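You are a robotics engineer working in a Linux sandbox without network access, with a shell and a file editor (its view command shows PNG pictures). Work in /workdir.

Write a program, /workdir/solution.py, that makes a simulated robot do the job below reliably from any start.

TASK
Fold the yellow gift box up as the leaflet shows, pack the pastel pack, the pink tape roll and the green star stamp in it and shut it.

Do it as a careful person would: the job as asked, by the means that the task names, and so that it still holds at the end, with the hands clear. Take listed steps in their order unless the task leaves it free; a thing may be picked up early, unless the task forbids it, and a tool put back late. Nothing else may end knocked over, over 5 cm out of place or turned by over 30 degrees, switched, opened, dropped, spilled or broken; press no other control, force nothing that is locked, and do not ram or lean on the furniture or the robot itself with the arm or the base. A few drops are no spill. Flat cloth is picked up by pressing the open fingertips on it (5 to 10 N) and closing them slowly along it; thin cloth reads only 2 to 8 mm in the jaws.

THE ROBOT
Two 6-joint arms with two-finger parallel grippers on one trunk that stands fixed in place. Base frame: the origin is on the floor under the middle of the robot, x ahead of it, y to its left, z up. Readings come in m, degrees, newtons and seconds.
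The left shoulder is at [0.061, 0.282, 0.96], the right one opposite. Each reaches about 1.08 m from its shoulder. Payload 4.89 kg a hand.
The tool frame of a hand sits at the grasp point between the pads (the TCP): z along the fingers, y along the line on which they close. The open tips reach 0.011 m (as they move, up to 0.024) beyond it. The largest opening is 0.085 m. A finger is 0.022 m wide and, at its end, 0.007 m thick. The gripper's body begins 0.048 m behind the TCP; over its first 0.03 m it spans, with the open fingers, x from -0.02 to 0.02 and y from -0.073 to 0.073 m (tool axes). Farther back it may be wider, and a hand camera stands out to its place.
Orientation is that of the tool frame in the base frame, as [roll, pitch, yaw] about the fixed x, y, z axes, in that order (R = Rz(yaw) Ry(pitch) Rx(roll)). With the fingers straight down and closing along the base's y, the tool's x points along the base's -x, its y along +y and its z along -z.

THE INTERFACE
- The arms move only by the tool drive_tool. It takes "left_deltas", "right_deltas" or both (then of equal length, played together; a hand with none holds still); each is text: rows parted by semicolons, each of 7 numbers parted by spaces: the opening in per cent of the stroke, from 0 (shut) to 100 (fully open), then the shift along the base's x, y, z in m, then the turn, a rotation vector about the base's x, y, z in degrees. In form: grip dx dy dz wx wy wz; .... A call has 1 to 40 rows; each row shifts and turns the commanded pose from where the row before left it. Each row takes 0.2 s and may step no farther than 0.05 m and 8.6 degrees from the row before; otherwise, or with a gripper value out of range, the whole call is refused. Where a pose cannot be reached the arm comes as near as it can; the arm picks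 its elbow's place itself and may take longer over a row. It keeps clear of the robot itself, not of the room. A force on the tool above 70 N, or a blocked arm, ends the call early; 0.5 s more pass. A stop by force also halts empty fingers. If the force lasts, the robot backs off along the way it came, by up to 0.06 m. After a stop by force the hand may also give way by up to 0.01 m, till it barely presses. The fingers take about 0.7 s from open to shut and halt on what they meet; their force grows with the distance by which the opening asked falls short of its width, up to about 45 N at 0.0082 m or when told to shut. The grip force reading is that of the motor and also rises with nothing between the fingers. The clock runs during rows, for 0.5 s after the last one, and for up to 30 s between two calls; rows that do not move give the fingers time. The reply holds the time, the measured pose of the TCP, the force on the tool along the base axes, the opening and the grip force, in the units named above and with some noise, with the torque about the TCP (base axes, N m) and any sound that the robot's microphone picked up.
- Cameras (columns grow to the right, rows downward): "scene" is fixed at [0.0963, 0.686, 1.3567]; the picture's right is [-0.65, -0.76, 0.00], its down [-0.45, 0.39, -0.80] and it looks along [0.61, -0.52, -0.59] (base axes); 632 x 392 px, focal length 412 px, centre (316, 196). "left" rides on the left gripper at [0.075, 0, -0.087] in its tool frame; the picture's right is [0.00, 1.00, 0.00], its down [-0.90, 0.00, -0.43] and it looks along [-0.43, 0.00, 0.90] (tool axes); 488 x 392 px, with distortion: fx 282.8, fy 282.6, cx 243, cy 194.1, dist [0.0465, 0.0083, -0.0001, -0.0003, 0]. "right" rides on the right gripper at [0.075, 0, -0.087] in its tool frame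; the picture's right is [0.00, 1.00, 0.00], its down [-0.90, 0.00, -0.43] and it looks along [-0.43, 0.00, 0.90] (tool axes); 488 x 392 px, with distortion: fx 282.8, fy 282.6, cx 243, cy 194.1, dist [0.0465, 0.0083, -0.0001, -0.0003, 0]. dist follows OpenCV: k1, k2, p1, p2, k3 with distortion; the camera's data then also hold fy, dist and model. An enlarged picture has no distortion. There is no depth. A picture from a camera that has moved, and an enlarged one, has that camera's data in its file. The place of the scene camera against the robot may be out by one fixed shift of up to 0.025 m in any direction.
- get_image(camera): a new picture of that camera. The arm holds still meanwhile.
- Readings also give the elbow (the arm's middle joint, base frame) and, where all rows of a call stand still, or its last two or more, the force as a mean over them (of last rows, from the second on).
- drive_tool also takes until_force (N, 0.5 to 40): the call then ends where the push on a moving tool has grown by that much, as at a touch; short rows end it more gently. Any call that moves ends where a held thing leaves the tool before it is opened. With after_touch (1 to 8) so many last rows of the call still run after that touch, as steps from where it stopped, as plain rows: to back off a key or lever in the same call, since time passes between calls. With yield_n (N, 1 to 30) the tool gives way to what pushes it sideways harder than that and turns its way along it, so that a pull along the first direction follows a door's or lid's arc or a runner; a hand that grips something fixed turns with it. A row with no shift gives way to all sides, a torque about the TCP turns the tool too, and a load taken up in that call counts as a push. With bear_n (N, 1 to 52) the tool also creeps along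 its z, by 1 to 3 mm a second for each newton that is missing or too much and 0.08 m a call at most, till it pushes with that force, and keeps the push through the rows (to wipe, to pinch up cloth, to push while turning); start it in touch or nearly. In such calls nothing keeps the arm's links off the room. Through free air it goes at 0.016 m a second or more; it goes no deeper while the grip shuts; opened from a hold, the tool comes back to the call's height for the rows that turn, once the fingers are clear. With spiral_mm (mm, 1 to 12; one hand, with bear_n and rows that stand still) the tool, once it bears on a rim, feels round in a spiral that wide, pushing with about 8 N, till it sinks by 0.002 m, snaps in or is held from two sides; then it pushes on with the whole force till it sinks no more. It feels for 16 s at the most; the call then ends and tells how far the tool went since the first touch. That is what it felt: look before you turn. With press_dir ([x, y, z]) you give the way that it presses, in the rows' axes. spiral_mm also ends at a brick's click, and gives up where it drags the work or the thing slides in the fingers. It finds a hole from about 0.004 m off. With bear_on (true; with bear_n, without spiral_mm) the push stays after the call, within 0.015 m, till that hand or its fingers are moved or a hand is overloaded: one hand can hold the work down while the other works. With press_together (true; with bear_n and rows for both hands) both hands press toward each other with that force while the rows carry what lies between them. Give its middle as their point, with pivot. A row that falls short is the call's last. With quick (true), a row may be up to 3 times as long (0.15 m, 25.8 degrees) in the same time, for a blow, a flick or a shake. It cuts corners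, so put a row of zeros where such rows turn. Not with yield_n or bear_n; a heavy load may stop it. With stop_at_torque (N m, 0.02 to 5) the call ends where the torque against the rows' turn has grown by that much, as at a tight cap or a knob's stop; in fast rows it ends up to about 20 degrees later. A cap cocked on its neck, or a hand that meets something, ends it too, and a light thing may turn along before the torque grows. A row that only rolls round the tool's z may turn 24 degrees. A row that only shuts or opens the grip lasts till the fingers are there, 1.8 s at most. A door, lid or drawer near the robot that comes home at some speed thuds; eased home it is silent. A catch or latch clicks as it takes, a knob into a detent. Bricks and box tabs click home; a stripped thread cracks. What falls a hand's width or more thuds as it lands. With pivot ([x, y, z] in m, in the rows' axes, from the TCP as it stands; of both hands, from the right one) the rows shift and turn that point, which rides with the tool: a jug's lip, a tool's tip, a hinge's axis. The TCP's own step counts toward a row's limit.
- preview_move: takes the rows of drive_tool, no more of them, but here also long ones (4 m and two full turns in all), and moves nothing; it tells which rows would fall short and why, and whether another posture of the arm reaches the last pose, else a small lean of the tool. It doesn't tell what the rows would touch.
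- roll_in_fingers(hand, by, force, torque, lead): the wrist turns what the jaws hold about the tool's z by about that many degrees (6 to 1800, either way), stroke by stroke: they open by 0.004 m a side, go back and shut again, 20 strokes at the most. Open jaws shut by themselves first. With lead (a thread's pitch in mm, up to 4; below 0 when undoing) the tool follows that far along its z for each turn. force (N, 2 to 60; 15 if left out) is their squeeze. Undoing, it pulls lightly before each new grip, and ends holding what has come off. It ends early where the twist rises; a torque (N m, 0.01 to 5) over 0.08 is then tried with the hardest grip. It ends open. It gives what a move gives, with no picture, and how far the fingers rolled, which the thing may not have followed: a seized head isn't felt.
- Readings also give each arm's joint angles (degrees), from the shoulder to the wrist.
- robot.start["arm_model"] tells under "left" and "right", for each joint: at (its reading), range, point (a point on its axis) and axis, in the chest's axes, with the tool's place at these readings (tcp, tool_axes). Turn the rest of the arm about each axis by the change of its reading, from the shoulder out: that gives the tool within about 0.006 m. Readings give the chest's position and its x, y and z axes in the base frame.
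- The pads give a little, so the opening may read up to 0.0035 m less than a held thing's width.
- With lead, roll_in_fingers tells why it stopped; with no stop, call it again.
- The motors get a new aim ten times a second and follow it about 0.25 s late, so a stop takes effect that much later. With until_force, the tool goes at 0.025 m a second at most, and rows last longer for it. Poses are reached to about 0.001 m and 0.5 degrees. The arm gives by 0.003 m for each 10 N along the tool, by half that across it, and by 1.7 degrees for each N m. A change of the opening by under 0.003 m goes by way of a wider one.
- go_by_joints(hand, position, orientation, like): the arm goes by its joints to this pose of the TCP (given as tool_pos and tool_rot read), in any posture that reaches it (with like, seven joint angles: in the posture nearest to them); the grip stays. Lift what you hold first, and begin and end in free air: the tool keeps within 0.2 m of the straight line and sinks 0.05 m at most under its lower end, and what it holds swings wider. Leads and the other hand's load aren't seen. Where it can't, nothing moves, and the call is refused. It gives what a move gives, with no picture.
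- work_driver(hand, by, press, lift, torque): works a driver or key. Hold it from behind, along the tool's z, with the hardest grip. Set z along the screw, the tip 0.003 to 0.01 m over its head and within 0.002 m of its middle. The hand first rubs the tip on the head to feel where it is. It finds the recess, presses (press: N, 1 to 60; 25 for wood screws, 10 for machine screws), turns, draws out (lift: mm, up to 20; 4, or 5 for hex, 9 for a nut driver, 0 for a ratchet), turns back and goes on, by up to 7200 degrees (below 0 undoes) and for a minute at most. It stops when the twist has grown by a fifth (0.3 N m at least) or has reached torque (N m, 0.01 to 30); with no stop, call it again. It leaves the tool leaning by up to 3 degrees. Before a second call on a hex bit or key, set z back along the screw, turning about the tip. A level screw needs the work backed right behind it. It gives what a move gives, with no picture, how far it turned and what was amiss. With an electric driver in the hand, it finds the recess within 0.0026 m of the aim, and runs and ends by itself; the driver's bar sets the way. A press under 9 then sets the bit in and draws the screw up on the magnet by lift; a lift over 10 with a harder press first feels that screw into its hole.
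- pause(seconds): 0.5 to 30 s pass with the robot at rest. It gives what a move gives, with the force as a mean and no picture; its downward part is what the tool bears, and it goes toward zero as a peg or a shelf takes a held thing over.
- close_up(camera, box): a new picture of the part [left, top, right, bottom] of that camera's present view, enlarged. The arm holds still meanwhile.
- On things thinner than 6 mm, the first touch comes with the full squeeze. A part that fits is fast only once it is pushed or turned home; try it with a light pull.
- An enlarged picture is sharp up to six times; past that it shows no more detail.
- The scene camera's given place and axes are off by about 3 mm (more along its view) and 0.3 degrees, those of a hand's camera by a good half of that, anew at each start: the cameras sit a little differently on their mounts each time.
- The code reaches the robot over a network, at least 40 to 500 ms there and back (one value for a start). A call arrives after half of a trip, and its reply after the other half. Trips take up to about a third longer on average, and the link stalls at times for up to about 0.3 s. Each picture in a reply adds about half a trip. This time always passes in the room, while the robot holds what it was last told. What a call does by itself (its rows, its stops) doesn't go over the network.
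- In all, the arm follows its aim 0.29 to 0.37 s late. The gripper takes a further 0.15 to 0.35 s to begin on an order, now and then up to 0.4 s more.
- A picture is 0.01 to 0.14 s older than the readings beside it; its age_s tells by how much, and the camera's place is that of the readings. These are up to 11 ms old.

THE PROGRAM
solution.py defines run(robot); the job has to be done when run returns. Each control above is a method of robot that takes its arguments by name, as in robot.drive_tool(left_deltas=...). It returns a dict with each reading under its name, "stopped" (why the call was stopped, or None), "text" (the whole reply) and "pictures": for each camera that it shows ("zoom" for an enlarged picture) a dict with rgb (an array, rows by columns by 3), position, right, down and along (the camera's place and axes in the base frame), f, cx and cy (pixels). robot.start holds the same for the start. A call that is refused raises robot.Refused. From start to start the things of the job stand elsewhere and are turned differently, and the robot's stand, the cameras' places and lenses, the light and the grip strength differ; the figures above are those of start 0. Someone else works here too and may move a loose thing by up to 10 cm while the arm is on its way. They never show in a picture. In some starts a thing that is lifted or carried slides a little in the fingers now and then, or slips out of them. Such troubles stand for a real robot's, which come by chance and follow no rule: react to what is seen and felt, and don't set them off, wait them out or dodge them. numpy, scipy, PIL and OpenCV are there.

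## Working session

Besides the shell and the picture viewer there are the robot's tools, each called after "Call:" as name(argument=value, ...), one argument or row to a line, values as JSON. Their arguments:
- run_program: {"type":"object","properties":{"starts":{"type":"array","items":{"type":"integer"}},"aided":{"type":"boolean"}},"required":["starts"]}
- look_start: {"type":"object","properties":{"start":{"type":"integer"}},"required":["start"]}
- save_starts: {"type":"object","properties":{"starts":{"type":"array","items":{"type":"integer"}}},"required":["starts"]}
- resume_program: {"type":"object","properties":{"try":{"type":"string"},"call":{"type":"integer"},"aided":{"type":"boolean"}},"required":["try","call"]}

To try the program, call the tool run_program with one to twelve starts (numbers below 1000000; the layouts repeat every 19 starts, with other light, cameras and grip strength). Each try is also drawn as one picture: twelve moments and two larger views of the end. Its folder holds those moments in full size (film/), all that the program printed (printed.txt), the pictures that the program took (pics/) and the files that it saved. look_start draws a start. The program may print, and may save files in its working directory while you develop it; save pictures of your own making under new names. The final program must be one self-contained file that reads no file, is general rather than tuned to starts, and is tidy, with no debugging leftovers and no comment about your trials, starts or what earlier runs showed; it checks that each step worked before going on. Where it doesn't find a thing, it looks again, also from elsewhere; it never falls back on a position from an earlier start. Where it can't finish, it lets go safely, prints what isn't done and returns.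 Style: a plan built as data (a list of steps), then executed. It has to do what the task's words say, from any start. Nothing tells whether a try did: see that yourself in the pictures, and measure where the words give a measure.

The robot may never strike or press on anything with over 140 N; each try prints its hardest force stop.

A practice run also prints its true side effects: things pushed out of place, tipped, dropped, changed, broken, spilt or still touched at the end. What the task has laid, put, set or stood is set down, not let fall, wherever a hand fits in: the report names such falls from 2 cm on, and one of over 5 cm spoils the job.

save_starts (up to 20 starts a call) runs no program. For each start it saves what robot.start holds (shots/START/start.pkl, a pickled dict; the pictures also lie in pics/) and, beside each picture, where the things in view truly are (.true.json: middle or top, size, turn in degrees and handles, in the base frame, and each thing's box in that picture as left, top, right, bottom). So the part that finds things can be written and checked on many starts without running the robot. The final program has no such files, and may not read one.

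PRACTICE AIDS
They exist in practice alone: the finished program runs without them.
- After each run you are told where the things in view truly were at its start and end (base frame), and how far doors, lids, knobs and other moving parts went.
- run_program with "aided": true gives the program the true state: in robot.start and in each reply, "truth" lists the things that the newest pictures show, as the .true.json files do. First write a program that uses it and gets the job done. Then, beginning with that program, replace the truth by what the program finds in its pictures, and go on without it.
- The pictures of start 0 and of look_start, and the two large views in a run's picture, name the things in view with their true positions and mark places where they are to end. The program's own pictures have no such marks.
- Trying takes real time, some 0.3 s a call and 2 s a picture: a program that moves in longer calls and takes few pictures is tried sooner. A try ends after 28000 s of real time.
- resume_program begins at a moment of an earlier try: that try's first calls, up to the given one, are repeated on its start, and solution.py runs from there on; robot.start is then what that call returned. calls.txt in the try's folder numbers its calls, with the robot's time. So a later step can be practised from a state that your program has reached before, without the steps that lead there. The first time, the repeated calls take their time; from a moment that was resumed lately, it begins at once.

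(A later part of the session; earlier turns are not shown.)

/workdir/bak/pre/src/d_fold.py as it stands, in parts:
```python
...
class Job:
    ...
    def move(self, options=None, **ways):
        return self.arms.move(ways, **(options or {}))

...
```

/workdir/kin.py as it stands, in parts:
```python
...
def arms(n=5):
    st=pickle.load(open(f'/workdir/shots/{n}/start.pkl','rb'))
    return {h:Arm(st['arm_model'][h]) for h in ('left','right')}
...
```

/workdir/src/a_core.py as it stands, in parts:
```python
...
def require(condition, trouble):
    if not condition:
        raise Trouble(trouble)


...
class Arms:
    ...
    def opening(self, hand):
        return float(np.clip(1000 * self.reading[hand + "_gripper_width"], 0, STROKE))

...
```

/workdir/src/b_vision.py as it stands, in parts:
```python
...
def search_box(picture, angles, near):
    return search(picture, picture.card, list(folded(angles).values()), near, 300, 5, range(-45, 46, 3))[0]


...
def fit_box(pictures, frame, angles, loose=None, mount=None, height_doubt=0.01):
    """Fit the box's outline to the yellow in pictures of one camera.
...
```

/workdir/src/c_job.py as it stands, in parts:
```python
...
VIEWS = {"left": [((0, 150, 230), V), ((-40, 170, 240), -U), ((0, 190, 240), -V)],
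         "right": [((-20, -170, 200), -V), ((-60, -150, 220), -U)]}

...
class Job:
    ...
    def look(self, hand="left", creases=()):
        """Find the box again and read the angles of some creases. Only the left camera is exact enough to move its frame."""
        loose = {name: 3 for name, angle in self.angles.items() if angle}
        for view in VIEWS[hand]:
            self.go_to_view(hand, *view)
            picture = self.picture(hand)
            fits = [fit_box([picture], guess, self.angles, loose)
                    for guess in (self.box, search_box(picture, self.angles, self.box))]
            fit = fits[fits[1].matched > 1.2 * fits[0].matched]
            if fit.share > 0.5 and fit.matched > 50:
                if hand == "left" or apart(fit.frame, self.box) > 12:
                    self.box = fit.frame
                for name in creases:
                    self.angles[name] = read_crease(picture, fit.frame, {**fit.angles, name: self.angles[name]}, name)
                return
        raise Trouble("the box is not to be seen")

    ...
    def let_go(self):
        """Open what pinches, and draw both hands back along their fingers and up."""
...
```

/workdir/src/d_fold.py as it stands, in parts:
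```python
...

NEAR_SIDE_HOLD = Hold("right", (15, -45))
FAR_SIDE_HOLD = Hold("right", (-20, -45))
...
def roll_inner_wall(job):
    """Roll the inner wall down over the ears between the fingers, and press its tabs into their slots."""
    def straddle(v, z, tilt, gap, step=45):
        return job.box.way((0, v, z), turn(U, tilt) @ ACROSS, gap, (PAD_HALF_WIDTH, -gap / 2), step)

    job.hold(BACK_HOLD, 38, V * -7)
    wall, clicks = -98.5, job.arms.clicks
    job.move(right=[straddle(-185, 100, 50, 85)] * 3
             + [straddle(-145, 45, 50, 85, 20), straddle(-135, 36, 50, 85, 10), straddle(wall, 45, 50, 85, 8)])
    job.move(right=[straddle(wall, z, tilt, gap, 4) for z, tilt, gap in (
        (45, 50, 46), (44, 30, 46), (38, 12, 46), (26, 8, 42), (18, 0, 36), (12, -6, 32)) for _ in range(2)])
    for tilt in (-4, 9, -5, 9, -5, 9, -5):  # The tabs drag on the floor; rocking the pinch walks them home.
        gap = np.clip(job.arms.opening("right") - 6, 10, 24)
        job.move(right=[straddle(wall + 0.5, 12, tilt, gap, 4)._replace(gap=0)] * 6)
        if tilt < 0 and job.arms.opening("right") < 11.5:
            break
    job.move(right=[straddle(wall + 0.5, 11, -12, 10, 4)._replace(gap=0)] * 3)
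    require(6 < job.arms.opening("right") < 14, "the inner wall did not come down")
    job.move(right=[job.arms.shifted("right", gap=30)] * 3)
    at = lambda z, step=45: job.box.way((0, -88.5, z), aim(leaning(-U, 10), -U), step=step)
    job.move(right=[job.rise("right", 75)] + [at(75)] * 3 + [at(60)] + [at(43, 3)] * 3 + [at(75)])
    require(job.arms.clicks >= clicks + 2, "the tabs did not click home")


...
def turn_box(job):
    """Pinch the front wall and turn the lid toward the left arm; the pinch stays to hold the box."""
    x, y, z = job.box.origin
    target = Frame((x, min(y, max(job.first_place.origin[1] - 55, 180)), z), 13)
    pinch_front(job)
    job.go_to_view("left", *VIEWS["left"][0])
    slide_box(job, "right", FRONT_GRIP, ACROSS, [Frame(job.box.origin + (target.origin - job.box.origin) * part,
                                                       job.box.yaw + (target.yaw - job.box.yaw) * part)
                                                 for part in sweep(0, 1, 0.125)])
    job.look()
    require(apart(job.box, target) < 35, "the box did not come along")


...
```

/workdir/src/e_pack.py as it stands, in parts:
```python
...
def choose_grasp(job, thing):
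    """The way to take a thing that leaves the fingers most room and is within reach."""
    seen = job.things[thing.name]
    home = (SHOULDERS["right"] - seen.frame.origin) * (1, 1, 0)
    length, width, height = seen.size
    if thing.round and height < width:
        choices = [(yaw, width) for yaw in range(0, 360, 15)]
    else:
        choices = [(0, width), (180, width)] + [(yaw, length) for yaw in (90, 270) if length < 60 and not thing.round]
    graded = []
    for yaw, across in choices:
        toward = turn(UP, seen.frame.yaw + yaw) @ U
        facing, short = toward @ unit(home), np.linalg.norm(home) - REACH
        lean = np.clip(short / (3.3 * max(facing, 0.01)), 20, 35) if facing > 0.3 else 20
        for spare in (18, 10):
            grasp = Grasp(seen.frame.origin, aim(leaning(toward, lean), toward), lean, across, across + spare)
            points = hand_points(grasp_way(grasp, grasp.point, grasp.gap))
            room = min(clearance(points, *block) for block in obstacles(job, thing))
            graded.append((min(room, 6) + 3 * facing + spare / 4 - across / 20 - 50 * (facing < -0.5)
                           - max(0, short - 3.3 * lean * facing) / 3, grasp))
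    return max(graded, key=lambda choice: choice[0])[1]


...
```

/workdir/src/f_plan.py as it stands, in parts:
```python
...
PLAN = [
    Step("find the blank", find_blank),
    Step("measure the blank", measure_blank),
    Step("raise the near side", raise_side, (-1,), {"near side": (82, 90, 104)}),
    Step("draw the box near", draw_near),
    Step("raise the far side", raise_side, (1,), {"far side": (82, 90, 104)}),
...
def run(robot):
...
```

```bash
                a=s.job.arms; a.reading=r; b=s.job.box; out=' #%d t%.0f'%(s.n,r['t'])
                for h in HANDS:
                    if h+'_deltas' in kw or np.linalg.norm(a.force(h))>60:
                        out+=' %s%s F%s w%.1f'%(h[0],b.from_base(a.tip(h)),np.round(a.force(h)@b.axes),a.opening(h))
                extra=[l[:200] if 'as much as was asked' not in l else 'TOUCH' for l in r['text'].split('\n') if not l.startswith(('left_','right_','t:','chest','left joints','right joints'))]
                if big or extra or (a.opening('left')>a.command['left'].gap+1.5 and 'left_deltas' in kw) or (a.opening('right')>a.command['right'].gap+1.5 and 'right_deltas' in kw): print(sq(out,*extra))
            return r
        return call
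SEEN={}
TN=lambda n:n[16:].replace('left','near').replace('right','far').replace('lid wing','wing').replace('lid front flap','tuck flap')
SHORT=lambda n:''.join(w[0] for w in n.split())+('g' if 'wing' in n else '')
def truth_box(T):
    b=T.get('yellow gift box')
    if not b: return None
    c=np.array(b['centre'])*1e3; yaw=b['yaw']
    ax=[np.array(t['pivot'])*1e3 for n,t in T.items() if n.endswith('box back wall') or n.endswith('box front wall')]
    if len(ax)==2:
        d=ax[0]-ax[1]; y2=(np.degrees(np.arctan2(-d[0],d[1]))+90)%180-90; yaw=np.clip(y2,yaw-.5,yaw+.5)
    return Frame((c[0],c[1],740),yaw)
def report(job,say,creases=()):
    T=job.robot.T; f=truth_box(T)
    print(sq('  >',say,'#%d'%job.robot.n,'' if f is None else 'err%s %+.1f'%(f.from_base(job.box.origin),job.box.yaw-f.yaw),*['%s~%.0f'%(SHORT(n),job.angles[n]) for n in creases],'|',
        ' '.join('%s=%.0f'%(SHORT(TN(n)),t['now']) for n,t in sorted(T.items()) if 'now' in t and (TN(n) in creases or abs(t['now']-SEEN.get(n,0))>1.5) and not SEEN.update({n:t['now']}))))
def instrument():
    global fit_box,see_things
    _look,_cal,_fit,_see=Job.look,Job.calibrate,fit_box,see_things; F=[]
    def fit(*a,**k): F.append(_fit(*a,**k)); return F[-1]
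    def look(job,hand='left',creases=()):
        F.clear(); b=job.box
        try: _look(job,hand,creases)
        finally: report(job,'look %s moved%.1f '%(hand[0],apart(b,job.box))+' '.join('%d/%.2f'%(f.matched,f.share) for f in F),creases)
    def cal(job): _cal(job); report(job,'cal %s %s %.2f'%(job.mounts['left'][:3],np.round(job.mounts['left'][3:],2).tolist(),F[-1].share))
    def see(job,w):
        old=dict(job.things); r=_see(job,w); T=job.robot.T; out=[]
        for n,s in job.things.items():
            if s is not old.get(n):
                t=T.get(n); out.append('%s %.2f%s'%(n.split()[-1],s.score,'' if s.size in [t.size for t in THINGS] else ' SIDE')+(sq('',np.round(s.frame.origin[:2]-np.array(t['centre'][:2])*1e3),'%+.0f'%((s.frame.yaw-t['yaw'])%180-90)*('tape' not in n)) if t else sq('',np.round(s.frame.origin[:2]))))
        print('  > see #%d'%job.robot.n,r,'; '.join(out)); return r
    Job.look,Job.calibrate,fit_box,see_things=look,cal,fit,see
def drystubs(robot):
    global require,see_things
    T={t['name']:t for t in robot.start['truth']}
    class Big:
        def __matmul__(s,o): return 99
        def __getitem__(s,o): return 99
    def look(job,hand='left',creases=()): job.go_to_view(hand,*VIEWS[hand][0])
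    def cal(job):
        for v in VIEWS['left']: job.go_to_view('left',*v)
        job.box=truth_box(T)
    def see(job,w):
        for t in THINGS:
            if t.name not in job.things and t.name in T: job.things[t.name]=Sighting(Frame((*(np.array(T[t.name]['centre'][:2])*1e3),745),T[t.name]['yaw']+90),t.size,1)
        return True
    require=lambda *a:None; see_things=see; Job.felt=lambda *a:Big(); Job.firm=lambda *a:None; Job.look=look; Job.calibrate=cal
    def fb(job): job.box=truth_box(T); job.move(**{h:[job.arms.shifted(h,gap=0)] for h in HANDS})
    PLAN[0]=PLAN[0]._replace(action=fb)
def state(job):
    fr=lambda v:v and [list(map(float,v.origin)),v.yaw]
    return dict(cmd={h:[np.round(c.pos,2).tolist(),np.round(rotvec(c.rot),3).tolist(),round(float(c.gap),1)] for h,c in job.arms.command.items()},
        box=fr(job.box),first=fr(job.first_place),angles={k:float(v) for k,v in job.angles.items()},mount=job.mounts['left'].tolist(),
        holding={h:[k for k,v in globals().items() if v is o and k.endswith('HOLD')][0] for h,o in job.holding.items()},things={k:[fr(s.frame),s.size] for k,s in job.things.items()})
def devrun(robot,first,last,st=None,n0=0,retry=True):
    dry=getattr(robot,'is_dry',0) is True
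    if dry: drystubs(robot); spy=robot; robot.n=0
    else: spy=Spy(robot); spy.n=n0; instrument()
    job=Job(spy); spy.job=job
    if st:
        for h,(p,r,g) in st['cmd'].items(): job.arms.command[h]=Way(np.array(p),Rotation.from_rotvec(np.radians(r)).as_matrix(),g)
        job.box=Frame(*st['box']); job.first_place=st['first'] and Frame(*st['first']); job.angles=st['angles']; job.mounts['left']=np.array(st['mount'])
        job.holding={h:globals()[k] for h,k in st['holding'].items()}; job.things={k:Sighting(Frame(*f),tuple(s),1) for k,(f,s) in st['things'].items()}
    S={}; sums=[]
    for i in range(first,min(last+1,len(PLAN))):
        step=PLAN[i]; spy.step=i; S[i]=dict(n=spy.n,**state(job))
        if dry: robot.stage='%d %s'%(i,step.name.replace('the ','')[:16])
        else: print('== %d %s #%d t%.0f rt%.0f'%(i,step.name,spy.n,spy.t,time.time()-spy.t0)); json.dump(S,open('states.json','w'))
        for _ in range(step.tries if retry else 1):
            try: carry_out(job,step); break
            except (Trouble,robot.Refused) as e:
                print('TROUBLE',e); sums.append('%d:%s'%(i,str(e)[:60]))
                if retry: job.let_go()
        else: sums.append('GAVE UP'); break
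    else: S[i+1]=dict(n=spy.n,**state(job))
    if not dry: json.dump(S,open('states.json','w')); print('SUMMARY t%.0f'%spy.t,sums)
EOF
cat > b.py <<'EOF'
"""b.py first-last [run_no] [extra.py] [once] -> solution.py (dev);  b.py final -> clean solution.py"""
import sys,glob,json,py_compile
src=''.join(open(f).read() for f in sorted(glob.glob('src/*.py')))
if sys.argv[1]!='final':
    src+=open('dev.py').read(); a,b=map(int,sys.argv[1].split('-')); st,n0=None,0
    for x in sys.argv[2:]:
        if x.endswith('.py'): src+='\n'+open(x).read()
        elif x!='once':
            d=glob.glob('runs/%03d_*%s'%(int(x.split(':')[0]),'start'+x.split(':')[1] if ':' in x else ''))[0]; st=json.load(open(d+'/states.json'))[str(a)]; n0=st['n']; print('resume',d[5:],n0)
    src+=f'\ndef run(robot): devrun(robot,{a},{b},{st},{n0},{"once" not in sys.argv})\n'
open('solution.py','w').write(src); py_compile.compile('solution.py',doraise=True)
EOF
python3 - <<'EOF'
s=open('dry.py').read()
s=s.replace("m.devrun(d,m.STEPS)","m.run(d)").replace("'%-14s'%k","'%-19s'%k").replace("print(' '*14","print(' '*19")
s=s.replace("if box: T={k:v for k,v in T.items() if 'pivot' not in v}; T","if box: T={k:v for k,v in T.items() if 'pivot' not in v}; T")
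s=s.replace("(8,(835,50,20)),(8,(680,50,25))]","(8,(835,50,20)),(8,(680,50,25))]")
open('dry.py','w').write(s)
EOF
python3 b.py 0-99 && time python3 dry.py
```

```text
                    0        1        5        7        8        9        12       16       x        x        x       
0 find blank        355/88   264/97   335/85   349/88   408/92   330/96   327/98   467/85   264/97   408/92   408/92   (8, 8) w2 80 t 1
1 measure blank     148/40   158/41   158/80   147/44   158/48   144/58   158/61   149/52   158/23   132/61   133/92   (7, 5) w2 73 t 20
2 raise near side    11/80    41/60    36/88    10/73    46/46     7/99    34/90    13/60    52/42   -18/60   -18/93   (8, 4) w2 80 t 30
3 draw box near      85/2  ! 114/18   112/67    82/2  ! 113/56   109/21   112/43   110/12   108/2  ! 108/21   107/67   (7, 7) w2 78 t 15 ('right', [26.0, 84.0, 2.0, 57.0, 90.0, -83.0])
4 raise far side     73/2  !  73/18    73/67    73/2  !  73/41    73/21    73/43    73/12    73/2  !  73/21    73/65   (8, 8) w2 79 t 36 ('right', [26.0, 84.0, 2.0, 57.0, 90.0, -83.0])
5 fold far back ea   71/65    71/65    71/82    71/64    71/62    71/81    71/81    71/62    71/65    71/61    71/80   (8, 8) w2 80 t 18
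6 fold near back e   46/85    46/85    46/99    43/85    39/84    50/97    50/97    39/84    47/85    39/84    44/98   (8, 7) w2 80 t 18
7 fold far front e   46/57    47/56    47/70    47/52    47/42    47/71    47/69    46/44    47/55    47/42    47/65   (8, 8) w2 66 t 26
8 fold near front    97/39    97/40    97/72    97/50    99/64    97/55    96/53    98/62    97/32    98/63    98/78   (8, 7) w2 60 t 30
9 raise front wall   67/38    67/38    67/71    67/49    67/63    67/54    67/51    67/61    67/30    67/63    67/77   (8, 8) w2 67 t 32
10 roll inner wall   47/29    48/30    48/68    48/45    48/63    48/46    48/42    47/61    48/15    48/63    48/76   (8, 8) w2 50 t 28
11 turn box          69/38    69/38    69/71    69/49    69/63    69/54    69/51    68/61    69/30    69/63    69/77   (8, 11) w2 60 t 16
12 raise back wall  104/68   104/68   104/86   104/73   104/73   104/78   104/77   104/73   104/63   104/73   104/86   (10, 5) w2 43 t 33
13 fold near wing i 116/61   116/61   118/80   115/67   115/67   119/72   119/70   115/66   117/56   115/66   118/80   (7, 5) w2 37 t 42
14 fold far wing in 153/56   153/56   155/77   152/59   152/60   156/72   156/70   152/59   154/53   152/59   155/77   (7, 4) w2 44 t 34
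15 fold tuck flap i  41/88    40/88    42/102   40/89    40/89    42/98    43/97    40/89    41/86    40/89    42/102  (5, 5) w2 17 t 25
16 pack pastel pack 153/22   153/24   155/54   152/35   152/35   156/43   156/39   152/35   154/2  ! 152/35   155/54   (7, 4) w2 70 t 34 ('right', [39.0, 75.0, 2.0, 74.0, 90.0, 26.0])
17 pack pink tape r 194/22   194/24   194/54   194/35   194/35   194/43   194/39   193/35   203/2  ! 194/35   193/54   (8, 8) w2 70 t 30 ('right', [39.0, 75.0, 2.0, 74.0, 90.0, 26.0])
18 pack green star  246/27   244/36   244/62   245/44   245/44   244/49   244/49   245/44   244/27   244/44   244/62   (8, 4) w2 69 t 32
19 shut lid          40/36    39/36    39/62    40/44    39/44    40/52    40/50    40/44    40/27    39/44    39/62   (10, 7) w2 39 t 39
real	0m18.131s
user	0m16.732s
sys	0m0.133s
```

```bash
cd /workdir && sed -i 's/NEAR_SIDE_HOLD = Hold("right", (15, -45))/NEAR_SIDE_HOLD = Hold("right", (15, -45), vec(-0.45, -0.9, 0))/; s/job.first_place.origin\[1\] - 55/job.first_place.origin[1] - 68/' src/d_fold.py && sed -i 's/"right": \[((-20, -170, 200), -V), ((-60, -150, 220), -U)\]/"right": [((-60, -190, 200), -V), ((-90, -150, 220), -U)]/' src/c_job.py && sed -i 's/, 20, 35) if facing > 0.3 else 20/, 22, 35) if facing > 0.3 else 22/' src/e_pack.py && python3 b.py 0-99 && python3 dry.py | grep -E "^(1|2|3|4|8|11|15|16|17) "
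```

```text
1 measure blank     158/25   159/39   159/79   159/29   158/48   158/47   159/58   158/42   158/22   158/48   159/82   (7, 8) w2 61 t 21
2 raise near side    60/80    61/60    61/88    60/73    61/46    60/99    61/90    60/60    61/42    59/60    59/93   (8, 4) w2 80 t 30
3 draw box near     117/19   121/41   119/77   116/23   120/56   115/42   119/57   116/39   121/25   114/41   113/76   (4, 7) w2 61 t 16
4 raise far side     73/19    73/41    73/68    73/23    73/41    73/42    73/57    73/39    73/28    73/41    73/65   (8, 8) w2 79 t 36
8 fold near front    97/54    97/55    97/81    97/63    99/74    97/66    96/64    98/73    97/49    99/74    98/87   (8, 7) w2 60 t 30
11 turn box          69/48    69/49    69/79    69/59    69/73    69/60    69/58    69/72    69/42    69/73    69/86   (8, 11) w2 60 t 16
15 fold tuck flap i  40/89    40/89    42/102   40/89    40/89    42/99    43/98    40/89    41/87    40/89    42/102  (5, 5) w2 17 t 25
16 pack pastel pack 153/28   153/30   155/54   152/35   152/35   155/46   156/43   152/35   154/16   152/35   155/54   (7, 4) w2 68 t 34
17 pack pink tape r 194/28   194/30   194/54   194/35   194/35   194/46   194/43   194/35   194/16   194/35   194/54   (8, 8) w2 70 t 30
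```

```bash
cd /workdir
python3 b.py 0-99 once
```

```text
(no output)
```

Call:
run_program(
  starts=[0],
  aided=true,
)

```text
start 0: the program crashed; ended at 13 s after 5 calls; force stops 0; side effects: none; picture: runs/036_start0/film.png
truly, at the start (base frame, m): yellow gift box middle [0.778, 0.266, 0.741], turned 19.0 degrees; pastel pack middle [0.848, -0.118, 0.754], turned 93.0 degrees; yellow gift box inside top [0.778, 0.268, 0.743], turned 19.0 degrees; pink tape roll middle [0.939, -0.103, 0.754], turned 87.0 degrees; green star stamp middle [1.0, -0.145, 0.755], turned 75.0 degrees; yellow gift box left side middle [0.658, 0.225, 0.741], turned to 0.0 degrees (shut 90.0, open 0.0); yellow gift box left back ear middle [0.619, 0.34, 0.741], turned to 0.0 degrees (shut 90.0, open 0.0); yellow gift box back wall middle [0.739, 0.382, 0.741], turned to -0.0 degrees (shut 90.0, open 0.0); yellow gift box left front ear middle [0.698, 0.109, 0.741], turned to -0.0 degrees (shut 90.0, open 0.0); yellow gift box left lid wing middle [0.589, 0.458, 0.741], turned to 0.0 degrees (shut 90.0, open 0.0); yellow gift box front wall middle [0.818, 0.15, 0.741], turned to -0.0 degrees (shut 90.0, open 0.0); yellow gift box lid middle [0.701, 0.493, 0.741], turned to -0.0 degrees (shut 90.0, open 0.0); yellow gift box right side middle [0.899, 0.307, 0.741], turned to 0.0 degrees (shut 90.0, open 0.0); yellow gift box wall top middle [0.827, 0.123, 0.741], turned to -0.0 degrees (shut 90.0, open 0.0); yellow gift box right back ear middle [0.859, 0.423, 0.741], turned to 0.0 degrees (shut 90.0, open 0.0); yellow gift box inner wall middle [0.837, 0.096, 0.741], turned to 0.0 degrees (shut 90.0, open 0.0)
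truly, at the end (base frame, m): yellow gift box middle [0.778, 0.266, 0.741], turned 19.0 degrees; pastel pack middle [0.848, -0.118, 0.754], turned 93.0 degrees; yellow gift box inside top [0.778, 0.268, 0.743], turned 19.0 degrees; pink tape roll middle [0.939, -0.103, 0.754], turned 87.0 degrees; green star stamp middle [1.0, -0.145, 0.755], turned 75.0 degrees; yellow gift box front wall middle [0.818, 0.15, 0.741], turned to -0.0 degrees (shut 90.0, open 0.0); yellow gift box wall top middle [0.827, 0.123, 0.741], turned to -0.0 degrees (shut 90.0, open 0.0); yellow gift box inner wall middle [0.837, 0.096, 0.741], turned to 0.0 degrees (shut 90.0, open 0.0); yellow gift box right side middle [0.899, 0.307, 0.741], turned to 0.0 degrees (shut 90.0, open 0.0); yellow gift box right front ear middle [0.938, 0.191, 0.741], turned to -0.0 degrees (shut 90.0, open 0.0); yellow gift box left side middle [0.658, 0.225, 0.741], turned to 0.0 degrees (shut 90.0, open 0.0); yellow gift box left front ear middle [0.698, 0.109, 0.741], turned to -0.0 degrees (shut 90.0, open 0.0); yellow gift box back wall middle [0.739, 0.382, 0.741], turned to -0.0 degrees (shut 90.0, open 0.0); yellow gift box right back ear middle [0.859, 0.423, 0.741], turned to 0.0 degrees (shut 90.0, open 0.0); yellow gift box left back ear middle [0.619, 0.34, 0.741], turned to 0.0 degrees (shut 90.0, open 0.0); yellow gift box lid middle [0.701, 0.493, 0.741], turned to -0.0 degrees (shut 90.0, open 0.0)
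truly, parts that move: yellow gift box left side turns from 90 (shut) to 0 (open) degrees: 0 at the start, 0 to 0 on the way, 0 at the end; yellow gift box left back ear turns from 90 (shut) to 0 (open) degrees: 0 at the start, 0 to 0 on the way, 0 at the end; yellow gift box back wall turns from 90 (shut) to 0 (open) degrees: -0 at the start, -0 to -0 on the way, -0 at the end; yellow gift box left front ear turns from 90 (shut) to 0 (open) degrees: -0 at the start, -0 to -0 on the way, -0 at the end; yellow gift box left lid wing turns from 90 (shut) to 0 (open) degrees: 0 at the start, 0 to 0 on the way, 0 at the end; yellow gift box front wall turns from 90 (shut) to 0 (open) degrees: -0 at the start, -0 to -0 on the way, -0 at the end; yellow gift box lid turns from 90 (shut) to 0 (open) degrees: -0 at the start, -0 to -0 on the way, -0 at the end; yellow gift box right side turns from 90 (shut) to 0 (open) degrees: 0 at the start, 0 to 0 on the way, 0 at the end
== 0 find the blank #0 t0 rt0
== 1 measure the blank #2 t4 rt3
> look l moved0.0 136/0.99 136/0.99 #5 err[0.5 -4.8 -1.9] -0.2 |
Traceback (most recent call last):
  File "solution.py", line 1202, in run
    def run(robot): devrun(robot,0,99,None,0,False)
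                    ~~~~~~^^^^^^^^^^^^^^^^^^^^^^^^^
  File "solution.py", line 1194, in devrun
    try: carry_out(job,step); break
         ~~~~~~~~~^^^^^^^^^^
  File "solution.py", line 1080, in carry_out
    step.action(job, *step.arguments)
    ~~~~~~~~~~~^^^^^^^^^^^^^^^^^^^^^^
  File "solution.py", line 611, in measure_blank
    job.hold(NEAR_SIDE_HOLD, 40, U * 7)
    ~~~~~~~~^^^^^^^^^^^^^^^^^^^^^^^^^^^
  File "solution.py", line 554, in hold
    self.look(other)
    ~~~~~~~~~^^^^^^^
  File "solution.py", line 1147, in look
    try: _look(job,hand,creases)
         ~~~~~^^^^^^^^^^^^^^^^^^
  File "solution.py", line 516, in look
    fit = fits[fits[1].matched > 1.2 * fits[0].matched]
          ~~~~^^^^^^^^^^^^^^^^^^^^^^^^^^^^^^^^^^^^^^^^^
TypeError: list indices must be integers or slices, not numpy.bool
```

```bash
cd /workdir && python3 - <<'EOF'
s=open('src/c_job.py').read()
s=s.replace('''            fits = [fit_box([picture], guess, self.angles, loose)
                    for guess in (self.box, search_box(picture, self.angles, self.box))]
            fit = fits[fits[1].matched > 1.2 * fits[0].matched]
''','''            fit, anew = (fit_box([picture], guess, self.angles, loose)
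                         for guess in (self.box, search_box(picture, self.angles, self.box)))
            if anew.matched > 1.2 * fit.matched:
                fit = anew
''')
open('src/c_job.py','w').write(s)
s=open('dev.py').read()
s=s.replace('''                if retry: job.let_go()
''','''                if retry: job.let_go()
            except Exception:
                import traceback; print(traceback.format_exc()[-700:]); raise SystemExit
''')
open('dev.py','w').write(s)
EOF
python3 b.py 0-99 once
```

```text
(no output)
```

Call:
run_program(
  starts=[0],
  aided=true,
)

```text
start 0: the program ran to its end; ended at 287 s after 95 calls; force stops 0; side effects: gift box is still touched; gift box front is still touched; gift box inner is still touched; picture: runs/037_start0/film.png
truly, at the start (base frame, m): yellow gift box middle [0.778, 0.266, 0.741], turned 19.0 degrees; pastel pack middle [0.848, -0.118, 0.754], turned 93.0 degrees; yellow gift box inside top [0.778, 0.268, 0.743], turned 19.0 degrees; pink tape roll middle [0.939, -0.103, 0.754], turned 87.0 degrees; green star stamp middle [1.0, -0.145, 0.755], turned 75.0 degrees; yellow gift box left side middle [0.658, 0.225, 0.741], turned to 0.0 degrees (shut 90.0, open 0.0); yellow gift box left back ear middle [0.619, 0.34, 0.741], turned to 0.0 degrees (shut 90.0, open 0.0); yellow gift box back wall middle [0.739, 0.382, 0.741], turned to -0.0 degrees (shut 90.0, open 0.0); yellow gift box left front ear middle [0.698, 0.109, 0.741], turned to -0.0 degrees (shut 90.0, open 0.0); yellow gift box left lid wing middle [0.589, 0.458, 0.741], turned to 0.0 degrees (shut 90.0, open 0.0); yellow gift box front wall middle [0.818, 0.15, 0.741], turned to -0.0 degrees (shut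 90.0, open 0.0); yellow gift box lid middle [0.701, 0.493, 0.741], turned to -0.0 degrees (shut 90.0, open 0.0); yellow gift box right side middle [0.899, 0.307, 0.741], turned to 0.0 degrees (shut 90.0, open 0.0); yellow gift box wall top middle [0.827, 0.123, 0.741], turned to -0.0 degrees (shut 90.0, open 0.0); yellow gift box right back ear middle [0.859, 0.423, 0.741], turned to 0.0 degrees (shut 90.0, open 0.0); yellow gift box inner wall middle [0.837, 0.096, 0.741], turned to 0.0 degrees (shut 90.0, open 0.0)
truly, at the end (base frame, m): yellow gift box middle [0.715, 0.311, 0.742], turned 2.0 degrees; yellow gift box inside top [0.715, 0.313, 0.743], turned 2.0 degrees; yellow gift box inner wall middle [0.718, 0.221, 0.769], turned to 98.7 degrees (shut 90.0, open 0.0); yellow gift box front wall middle [0.718, 0.215, 0.768], turned to 90.5 degrees (shut 90.0, open 0.0); yellow gift box wall top middle [0.718, 0.219, 0.794], turned to 81.8 degrees (shut 90.0, open 0.0); yellow gift box back wall middle [0.71, 0.433, 0.741], turned to 0.6 degrees (shut 90.0, open 0.0); yellow gift box right back ear middle [0.784, 0.41, 0.767], turned to 82.9 degrees (shut 90.0, open 0.0); yellow gift box left back ear middle [0.638, 0.405, 0.767], turned to 82.9 degrees (shut 90.0, open 0.0); yellow gift box right front ear middle [0.79, 0.22, 0.768], turned to 90.0 degrees (shut 90.0, open 0.0); yellow gift box right side middle [0.816, 0.314, 0.768], turned to 89.9 degrees (shut 90.0, open 0.0); yellow gift box left side middle [0.613, 0.308, 0.768], turned to 90.1 degrees (shut 90.0, open 0.0); yellow gift box lid middle [0.706, 0.55, 0.742], turned to -0.3 degrees (shut 90.0, open 0.0); yellow gift box right lid wing middle [0.823, 0.557, 0.742], turned to 0.1 degrees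 (shut 90.0, open 0.0); yellow gift box left lid wing middle [0.589, 0.55, 0.742], turned to -0.0 degrees (shut 90.0, open 0.0); yellow gift box lid flap middle [0.703, 0.662, 0.742], turned to 0.0 degrees (shut 90.0, open 0.0); leaflet middle [1.08, 0.271, 0.873], turned -76.0 degrees
truly, parts that move: yellow gift box left side turns from 90 (shut) to 0 (open) degrees: 0 at the start, 0 to 153.8 on the way, 90.1 at the end; yellow gift box left back ear turns from 90 (shut) to 0 (open) degrees: 0 at the start, -55.5 to 143.5 on the way, 82.9 at the end; yellow gift box back wall turns from 90 (shut) to 0 (open) degrees: -0 at the start, -0 to 0.7 on the way, 0.6 at the end; yellow gift box left front ear turns from 90 (shut) to 0 (open) degrees: -0 at the start, -55.5 to 141.4 on the way, 90 at the end; yellow gift box left lid wing turns from 90 (shut) to 0 (open) degrees: 0 at the start, 0 to 0 on the way, -0 at the end; yellow gift box front wall turns from 90 (shut) to 0 (open) degrees: -0 at the start, -0.1 to 90.5 on the way, 90.5 at the end; yellow gift box lid turns from 90 (shut) to 0 (open) degrees: -0 at the start, -0.3 to -0 on the way, -0.3 at the end; yellow gift box right side turns from 90 (shut) to 0 (open) degrees: 0 at the start, 0 to 150.3 on the way, 89.9 at the end
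-17 1 6] w0.0
#17 t45 l[-77.2 68.6 24.7] F[-17 2 16] w0.0
> look l moved2.2 143/0.98 143/0.98 #21 err[-1.8 -1.2 0] -0.3 ns~94 | nbe=-29 nfe=-29 ns=90
== 3 draw the box near #21 t59 rt80
> look l moved3.1 142/0.97 142/0.97 #23 err[-2.1 -1.5 0] -0.0 |
#25 t70 l[-101.2 32.3 21.4] F[0 -0 0] w2.9
#26 t73 l[-132.8 121.3 21.8] F[-0 1 -1] w2.9
> look l moved3.4 140/0.97 140/0.97 #30 err[-0.9 -1.4 0] -0.2 |
== 4 raise the far side #30 t78 rt101
> look l moved0.0 139/0.97 139/0.97 #32 err[-1 -1.4 0] -0.2 |
#33 t85 r[-16.5 -42 3.5] F[-6 -3 26] w0.3
#34 t87 r[-16.5 -42 3.4] F[-7 1 37] w0.3
#35 t93 l[164 2.2 1.3] F[23 1 1] w0.0
#36 t96 l[150 2.1 35] F[12 5 4] w0.0
#38 t105 l[78 68.3 27.1] F[7 -2 15] w0.0
> look l moved2.5 135/0.88 135/0.89 #42 err[-1.9 -1.1 0] -0.3 fs~92 | fbe=-20 ffe=-20 fs=88
== 5 fold the far back ear in #42 t118 rt157
#43 t121 r[-15.8 -41.9 3.4] F[2 3 23] w0.3
#44 t123 r[-15.8 -41.9 3.5] F[2 4 21] w0.3
#45 t124 r[-15.8 -41.9 3.5] F[2 0 18] w0.3
> look l moved1.9 138/0.93 139/0.93 #50 err[-0.7 -0.7 0] -0.1 fbe~85 | fbe=83 fs=83
== 6 fold the near back ear in #50 t142 rt191
> look l moved0.7 141/0.97 141/0.97 #55 err[-1.1 -0.3 0] -0.2 nbe~85 | nbe=83 ns=85
== 7 fold the far front ear in #55 t161 rt217
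> look l moved0.7 139/0.95 139/0.95 #57 err[-0.5 -0.7 0] -0.2 |
#58 t168 r[-52.7 -126.2 4.3] F[1 -0 12] w0.3
#59 t170 r[-52.7 -126.2 4.2] F[-1 0 15] w0.3
> look l moved0.5 141/0.97 141/0.97 #65 err[-1 -0.5 0] -0.2 ffe~85 | ffe=81 fs=88
== 8 fold the near front ear in #65 t189 rt256
> look r moved0.0 103/0.82 103/0.82 #68 err[-1 0.5 0] -0.2 |
#69 t202 l[1.1 61.5 3.5] F[-1 -1 16] w0.0
> look r moved0.0 103/0.84 103/0.84 #75 err[-1 0.5 0] -0.2 nfe~85 | nfe=82 ns=88
== 9 raise the front wall #75 t221 rt294
#76 t224 l[1.2 61.7 3.1] F[-5 -11 43] w0.0
#77 t226 l[1.2 61.7 3.2] F[2 -4 34] w0.0
#78 t227 l[1.2 61.8 3.1] F[-1 -6 39] w0.0
#79 t232 r[-1 -213.9 -0.1] F[-2 -11 5] w0.3
#80 t233 r[-0.5 -213.5 -0.1] F[-3 -16 5] w0.3
#81 t238 r[-0.7 -198.3 38.6] F[1 -9 4] w0.3
#83 t248 r[-1 -118.5 86.9] F[1 -3 1] w0.3
#84 t251 r[-0.2 -56.1 50.8] F[-1 1 4] w0.3
> look r moved0.0 63/0.47 63/0.47 150/0.82 150/0.82 #90 err[-2 -1 0] -0.5 fw~51 wt~53 | fw=50 iw=5 nfe=86 ffe=86 wt=51
== 10 roll the inner wall over #90 t266 rt354
#91 t269 l[1.6 63.2 3.1] F[2 -4 36] w0.0
#94 t284 r[8.6 -89.9 16.7] F[-6 -15 4] w10.2
#95 t286 r[9.3 -91.3 17.3] F[-3 -3 5] w14.5 heard: click, click
TROUBLE the inner wall did not come down
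SUMMARY t286 ['10:the inner wall did not come down', 'GAVE UP']
```

```bash
cd /workdir && cat > last.sh <<'EOF'
#!/bin/bash
d=$(ls -d /workdir/runs/* | tail -1); echo $d $(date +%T); cut -c1-200 $d/printed.txt | grep -E "${1:-.}"
EOF
./last.sh
```

```text
/workdir/runs/037_start0 03:30:40
== 0 find the blank #0 t0 rt0
== 1 measure the blank #2 t3 rt3
> look l moved4.5 135/0.99 135/0.99 #5 err[-3.7 -3.2 -2] -0.2 |
#6 t16 r[20.4 -41.7 5.4] F[7 4 27] w0.3
#7 t18 r[20.4 -41.7 3.3] F[2 1 36] w0.3
#8 t19 r[20.4 -41.8 3.4] F[5 2 39] w0.3
> cal [1.9 -1.2 -1.9] [-0.03, 0.08, 0.16] 0.92 #13 err[-1.2 -0.8 0] -0.5 |
== 2 raise the near side #13 t28 rt36
#14 t35 l[-162 25.4 -0.1] F[-17 1 10] w0.0
#15 t38 l[-153 25.2 31.5] F[-17 1 6] w0.0
#17 t45 l[-77.2 68.6 24.7] F[-17 2 16] w0.0
> look l moved2.2 143/0.98 143/0.98 #21 err[-1.8 -1.2 0] -0.3 ns~94 | nbe=-29 nfe=-29 ns=90
== 3 draw the box near #21 t59 rt80
> look l moved3.1 142/0.97 142/0.97 #23 err[-2.1 -1.5 0] -0.0 |
#25 t70 l[-101.2 32.3 21.4] F[0 -0 0] w2.9
#26 t73 l[-132.8 121.3 21.8] F[-0 1 -1] w2.9
> look l moved3.4 140/0.97 140/0.97 #30 err[-0.9 -1.4 0] -0.2 |
== 4 raise the far side #30 t78 rt101
> look l moved0.0 139/0.97 139/0.97 #32 err[-1 -1.4 0] -0.2 |
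#33 t85 r[-16.5 -42 3.5] F[-6 -3 26] w0.3
#34 t87 r[-16.5 -42 3.4] F[-7 1 37] w0.3
#35 t93 l[164 2.2 1.3] F[23 1 1] w0.0
#36 t96 l[150 2.1 35] F[12 5 4] w0.0
#38 t105 l[78 68.3 27.1] F[7 -2 15] w0.0
> look l moved2.5 135/0.88 135/0.89 #42 err[-1.9 -1.1 0] -0.3 fs~92 | fbe=-20 ffe=-20 fs=88
== 5 fold the far back ear in #42 t118 rt157
#43 t121 r[-15.8 -41.9 3.4] F[2 3 23] w0.3
#44 t123 r[-15.8 -41.9 3.5] F[2 4 21] w0.3
#45 t124 r[-15.8 -41.9 3.5] F[2 0 18] w0.3
> look l moved1.9 138/0.93 139/0.93 #50 err[-0.7 -0.7 0] -0.1 fbe~85 | fbe=83 fs=83
== 6 fold the near back ear in #50 t142 rt191
> look l moved0.7 141/0.97 141/0.97 #55 err[-1.1 -0.3 0] -0.2 nbe~85 | nbe=83 ns=85
== 7 fold the far front ear in #55 t161 rt217
> look l moved0.7 139/0.95 139/0.95 #57 err[-0.5 -0.7 0] -0.2 |
#58 t168 r[-52.7 -126.2 4.3] F[1 -0 12] w0.3
#59 t170 r[-52.7 -126.2 4.2] F[-1 0 15] w0.3
> look l moved0.5 141/0.97 141/0.97 #65 err[-1 -0.5 0] -0.2 ffe~85 | ffe=81 fs=88
== 8 fold the near front ear in #65 t189 rt256
> look r moved0.0 103/0.82 103/0.82 #68 err[-1 0.5 0] -0.2 |
#69 t202 l[1.1 61.5 3.5] F[-1 -1 16] w0.0
> look r moved0.0 103/0.84 103/0.84 #75 err[-1 0.5 0] -0.2 nfe~85 | nfe=82 ns=88
== 9 raise the front wall #75 t221 rt294
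#76 t224 l[1.2 61.7 3.1] F[-5 -11 43] w0.0
#77 t226 l[1.2 61.7 3.2] F[2 -4 34] w0.0
#78 t227 l[1.2 61.8 3.1] F[-1 -6 39] w0.0
#79 t232 r[-1 -213.9 -0.1] F[-2 -11 5] w0.3
#80 t233 r[-0.5 -213.5 -0.1] F[-3 -16 5] w0.3
#81 t238 r[-0.7 -198.3 38.6] F[1 -9 4] w0.3
#83 t248 r[-1 -118.5 86.9] F[1 -3 1] w0.3
#84 t251 r[-0.2 -56.1 50.8] F[-1 1 4] w0.3
> look r moved0.0 63/0.47 63/0.47 150/0.82 150/0.82 #90 err[-2 -1 0] -0.5 fw~51 wt~53 | fw=50 iw=5 nfe=86 ffe=86 wt=51
== 10 roll the inner wall over #90 t266 rt354
#91 t269 l[1.6 63.2 3.1] F[2 -4 36] w0.0
#94 t284 r[8.6 -89.9 16.7] F[-6 -15 4] w10.2
#95 t286 r[9.3 -91.3 17.3] F[-3 -3 5] w14.5 heard: click, click
TROUBLE the inner wall did not come down
SUMMARY t286 ['10:the inner wall did not come down', 'GAVE UP']
```

```bash
cd /workdir && python3 - <<'EOF'
s=open('src/d_fold.py').read()
s=s.replace('''    job.move(right=[straddle(wall + 0.5, 11, -12, 10, 4)._replace(gap=0)] * 3)
    require(6 < job.arms.opening("right") < 14, "the inner wall did not come down")
''','''    require(6 < job.arms.opening("right") < 14, "the inner wall did not come down")
    job.move(right=[straddle(wall + 0.5, 11, -12, 10, 4)._replace(gap=0)] * 3)
''')
open('src/d_fold.py','w').write(s)
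EOF
python3 b.py 10-99 37 once
```

```text
resume 037_start0 90
```

Call:
resume_program(
  try="037_start0",
  call=90,
  aided=true,
)

```text
start 0: the program ran to its end; ended at 336 s after 24 calls; force stops 0; side effects: none; picture: runs/038_start0/film.png
truly, at the start (base frame, m): yellow gift box middle [0.778, 0.266, 0.741], turned 19.0 degrees; pastel pack middle [0.848, -0.118, 0.754], turned 93.0 degrees; yellow gift box inside top [0.778, 0.268, 0.743], turned 19.0 degrees; pink tape roll middle [0.939, -0.103, 0.754], turned 87.0 degrees; green star stamp middle [1.0, -0.145, 0.755], turned 75.0 degrees; yellow gift box left side middle [0.658, 0.225, 0.741], turned to 0.0 degrees (shut 90.0, open 0.0); yellow gift box left back ear middle [0.619, 0.34, 0.741], turned to 0.0 degrees (shut 90.0, open 0.0); yellow gift box back wall middle [0.739, 0.382, 0.741], turned to -0.0 degrees (shut 90.0, open 0.0); yellow gift box left front ear middle [0.698, 0.109, 0.741], turned to -0.0 degrees (shut 90.0, open 0.0); yellow gift box left lid wing middle [0.589, 0.458, 0.741], turned to 0.0 degrees (shut 90.0, open 0.0); yellow gift box front wall middle [0.818, 0.15, 0.741], turned to -0.0 degrees (shut 90.0, open 0.0); yellow gift box lid middle [0.701, 0.493, 0.741], turned to -0.0 degrees (shut 90.0, open 0.0); yellow gift box right side middle [0.899, 0.307, 0.741], turned to 0.0 degrees (shut 90.0, open 0.0); yellow gift box wall top middle [0.827, 0.123, 0.741], turned to -0.0 degrees (shut 90.0, open 0.0); yellow gift box right back ear middle [0.859, 0.423, 0.741], turned to 0.0 degrees (shut 90.0, open 0.0); yellow gift box inner wall middle [0.837, 0.096, 0.741], turned to 0.0 degrees (shut 90.0, open 0.0)
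truly, at the end (base frame, m): yellow gift box middle [0.716, 0.197, 0.741], turned 13.0 degrees; pastel pack middle [0.848, -0.118, 0.754], turned 93.0 degrees; yellow gift box inside top [0.715, 0.199, 0.743], turned 13.0 degrees; pink tape roll middle [0.939, -0.103, 0.754], turned 87.0 degrees; green star stamp middle [1.0, -0.145, 0.755], turned 75.0 degrees; yellow gift box wall top middle [0.737, 0.106, 0.793], turned to 86.9 degrees (shut 90.0, open 0.0); yellow gift box inner wall middle [0.736, 0.11, 0.768], turned to 92.3 degrees (shut 90.0, open 0.0); yellow gift box front wall middle [0.738, 0.103, 0.767], turned to 89.5 degrees (shut 90.0, open 0.0); yellow gift box left side middle [0.617, 0.174, 0.767], turned to 89.8 degrees (shut 90.0, open 0.0); yellow gift box right side middle [0.815, 0.22, 0.767], turned to 89.8 degrees (shut 90.0, open 0.0); yellow gift box left back ear middle [0.622, 0.275, 0.767], turned to 82.4 degrees (shut 90.0, open 0.0); yellow gift box right back ear middle [0.765, 0.308, 0.767], turned to 82.7 degrees (shut 90.0, open 0.0); yellow gift box lid middle [0.663, 0.423, 0.779], turned to 22.5 degrees (shut 90.0, open 0.0); yellow gift box back wall middle [0.688, 0.316, 0.742], turned to 1.2 degrees (shut 90.0, open 0.0); yellow gift box lid flap middle [0.64, 0.523, 0.825], turned to 1.3 degrees (shut 90.0, open 0.0); yellow gift box right lid wing middle [0.776, 0.452, 0.781], turned to 0.1 degrees (shut 90.0, open 0.0)
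truly, parts that move: yellow gift box left side turns from 90 (shut) to 0 (open) degrees: 0 at the start, 0 to 154.2 on the way, 89.8 at the end; yellow gift box left back ear turns from 90 (shut) to 0 (open) degrees: 0 at the start, -56.9 to 142.7 on the way, 82.4 at the end; yellow gift box back wall turns from 90 (shut) to 0 (open) degrees: -0 at the start, -0.2 to 1.2 on the way, 1.2 at the end; yellow gift box left front ear turns from 90 (shut) to 0 (open) degrees: -0 at the start, -56.9 to 140.7 on the way, 89.6 at the end; yellow gift box left lid wing turns from 90 (shut) to 0 (open) degrees: 0 at the start, 0 to 0 on the way, -0 at the end; yellow gift box front wall turns from 90 (shut) to 0 (open) degrees: -0 at the start, -0.1 to 90.5 on the way, 89.5 at the end; yellow gift box lid turns from 90 (shut) to 0 (open) degrees: -0 at the start, -1.3 to 22.6 on the way, 22.5 at the end; yellow gift box right side turns from 90 (shut) to 0 (open) degrees: 0 at the start, 0 to 149.4 on the way, 89.8 at the end
== 10 roll the inner wall over #90 t0 rt0
#91 t263 l[1.9 63.4 3.1] F[1 -5 38] w0.0
#92 t268 r[9.2 -75.6 80.5] F[-1 -2 -2] w84.9
#93 t276 r[7.9 -83.3 17.1] F[1 0 4] w32.3
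#94 t278 r[8.7 -90.3 17.8] F[-3 -15 8] w10.6
#95 t280 r[8.8 -92 17] F[-1 -3 5] w14.3 heard: click, click
> look r moved0.0 128/0.97 128/0.96 #99 err[-3.1 -2.9 0] -1.4 fw~89 wt~88 iw~92 | fw=89 iw=92 nbe=82 nfe=90 ns=90 fbe=83 ffe=90 fs=90 wt=87
== 11 turn the box #99 t290 rt47
#100 t296 r[-0.8 -91 19.2] F[2 10 0] w9.3
#101 t297 r[-1.1 -91.2 19.2] F[1 8 2] w9.3
#103 t304 r[18.8 -201.4 19.2] F[1 2 3] w9.3
> look l moved3.9 141/0.97 141/0.97 #105 err[-1 -0.1 0] -0.2 |
== 12 raise the back wall and the lid #105 t306 rt75
#107 t313 r[-2.7 -97.2 19.8] F[-1 -0 3] w9.3
#109 t317 r[-2.4 -94.8 19.4] F[-0 -1 2] w9.3
> look l moved7.9 88/0.61 78/0.54 #114 err[-3.2 8.7 0] -0.6 bw~18 l~-4 | bw=1 l=22
TROUBLE the back wall stands at 18 degrees
SUMMARY t336 ['12:the back wall stands at 18 degrees', 'GAVE UP']
```

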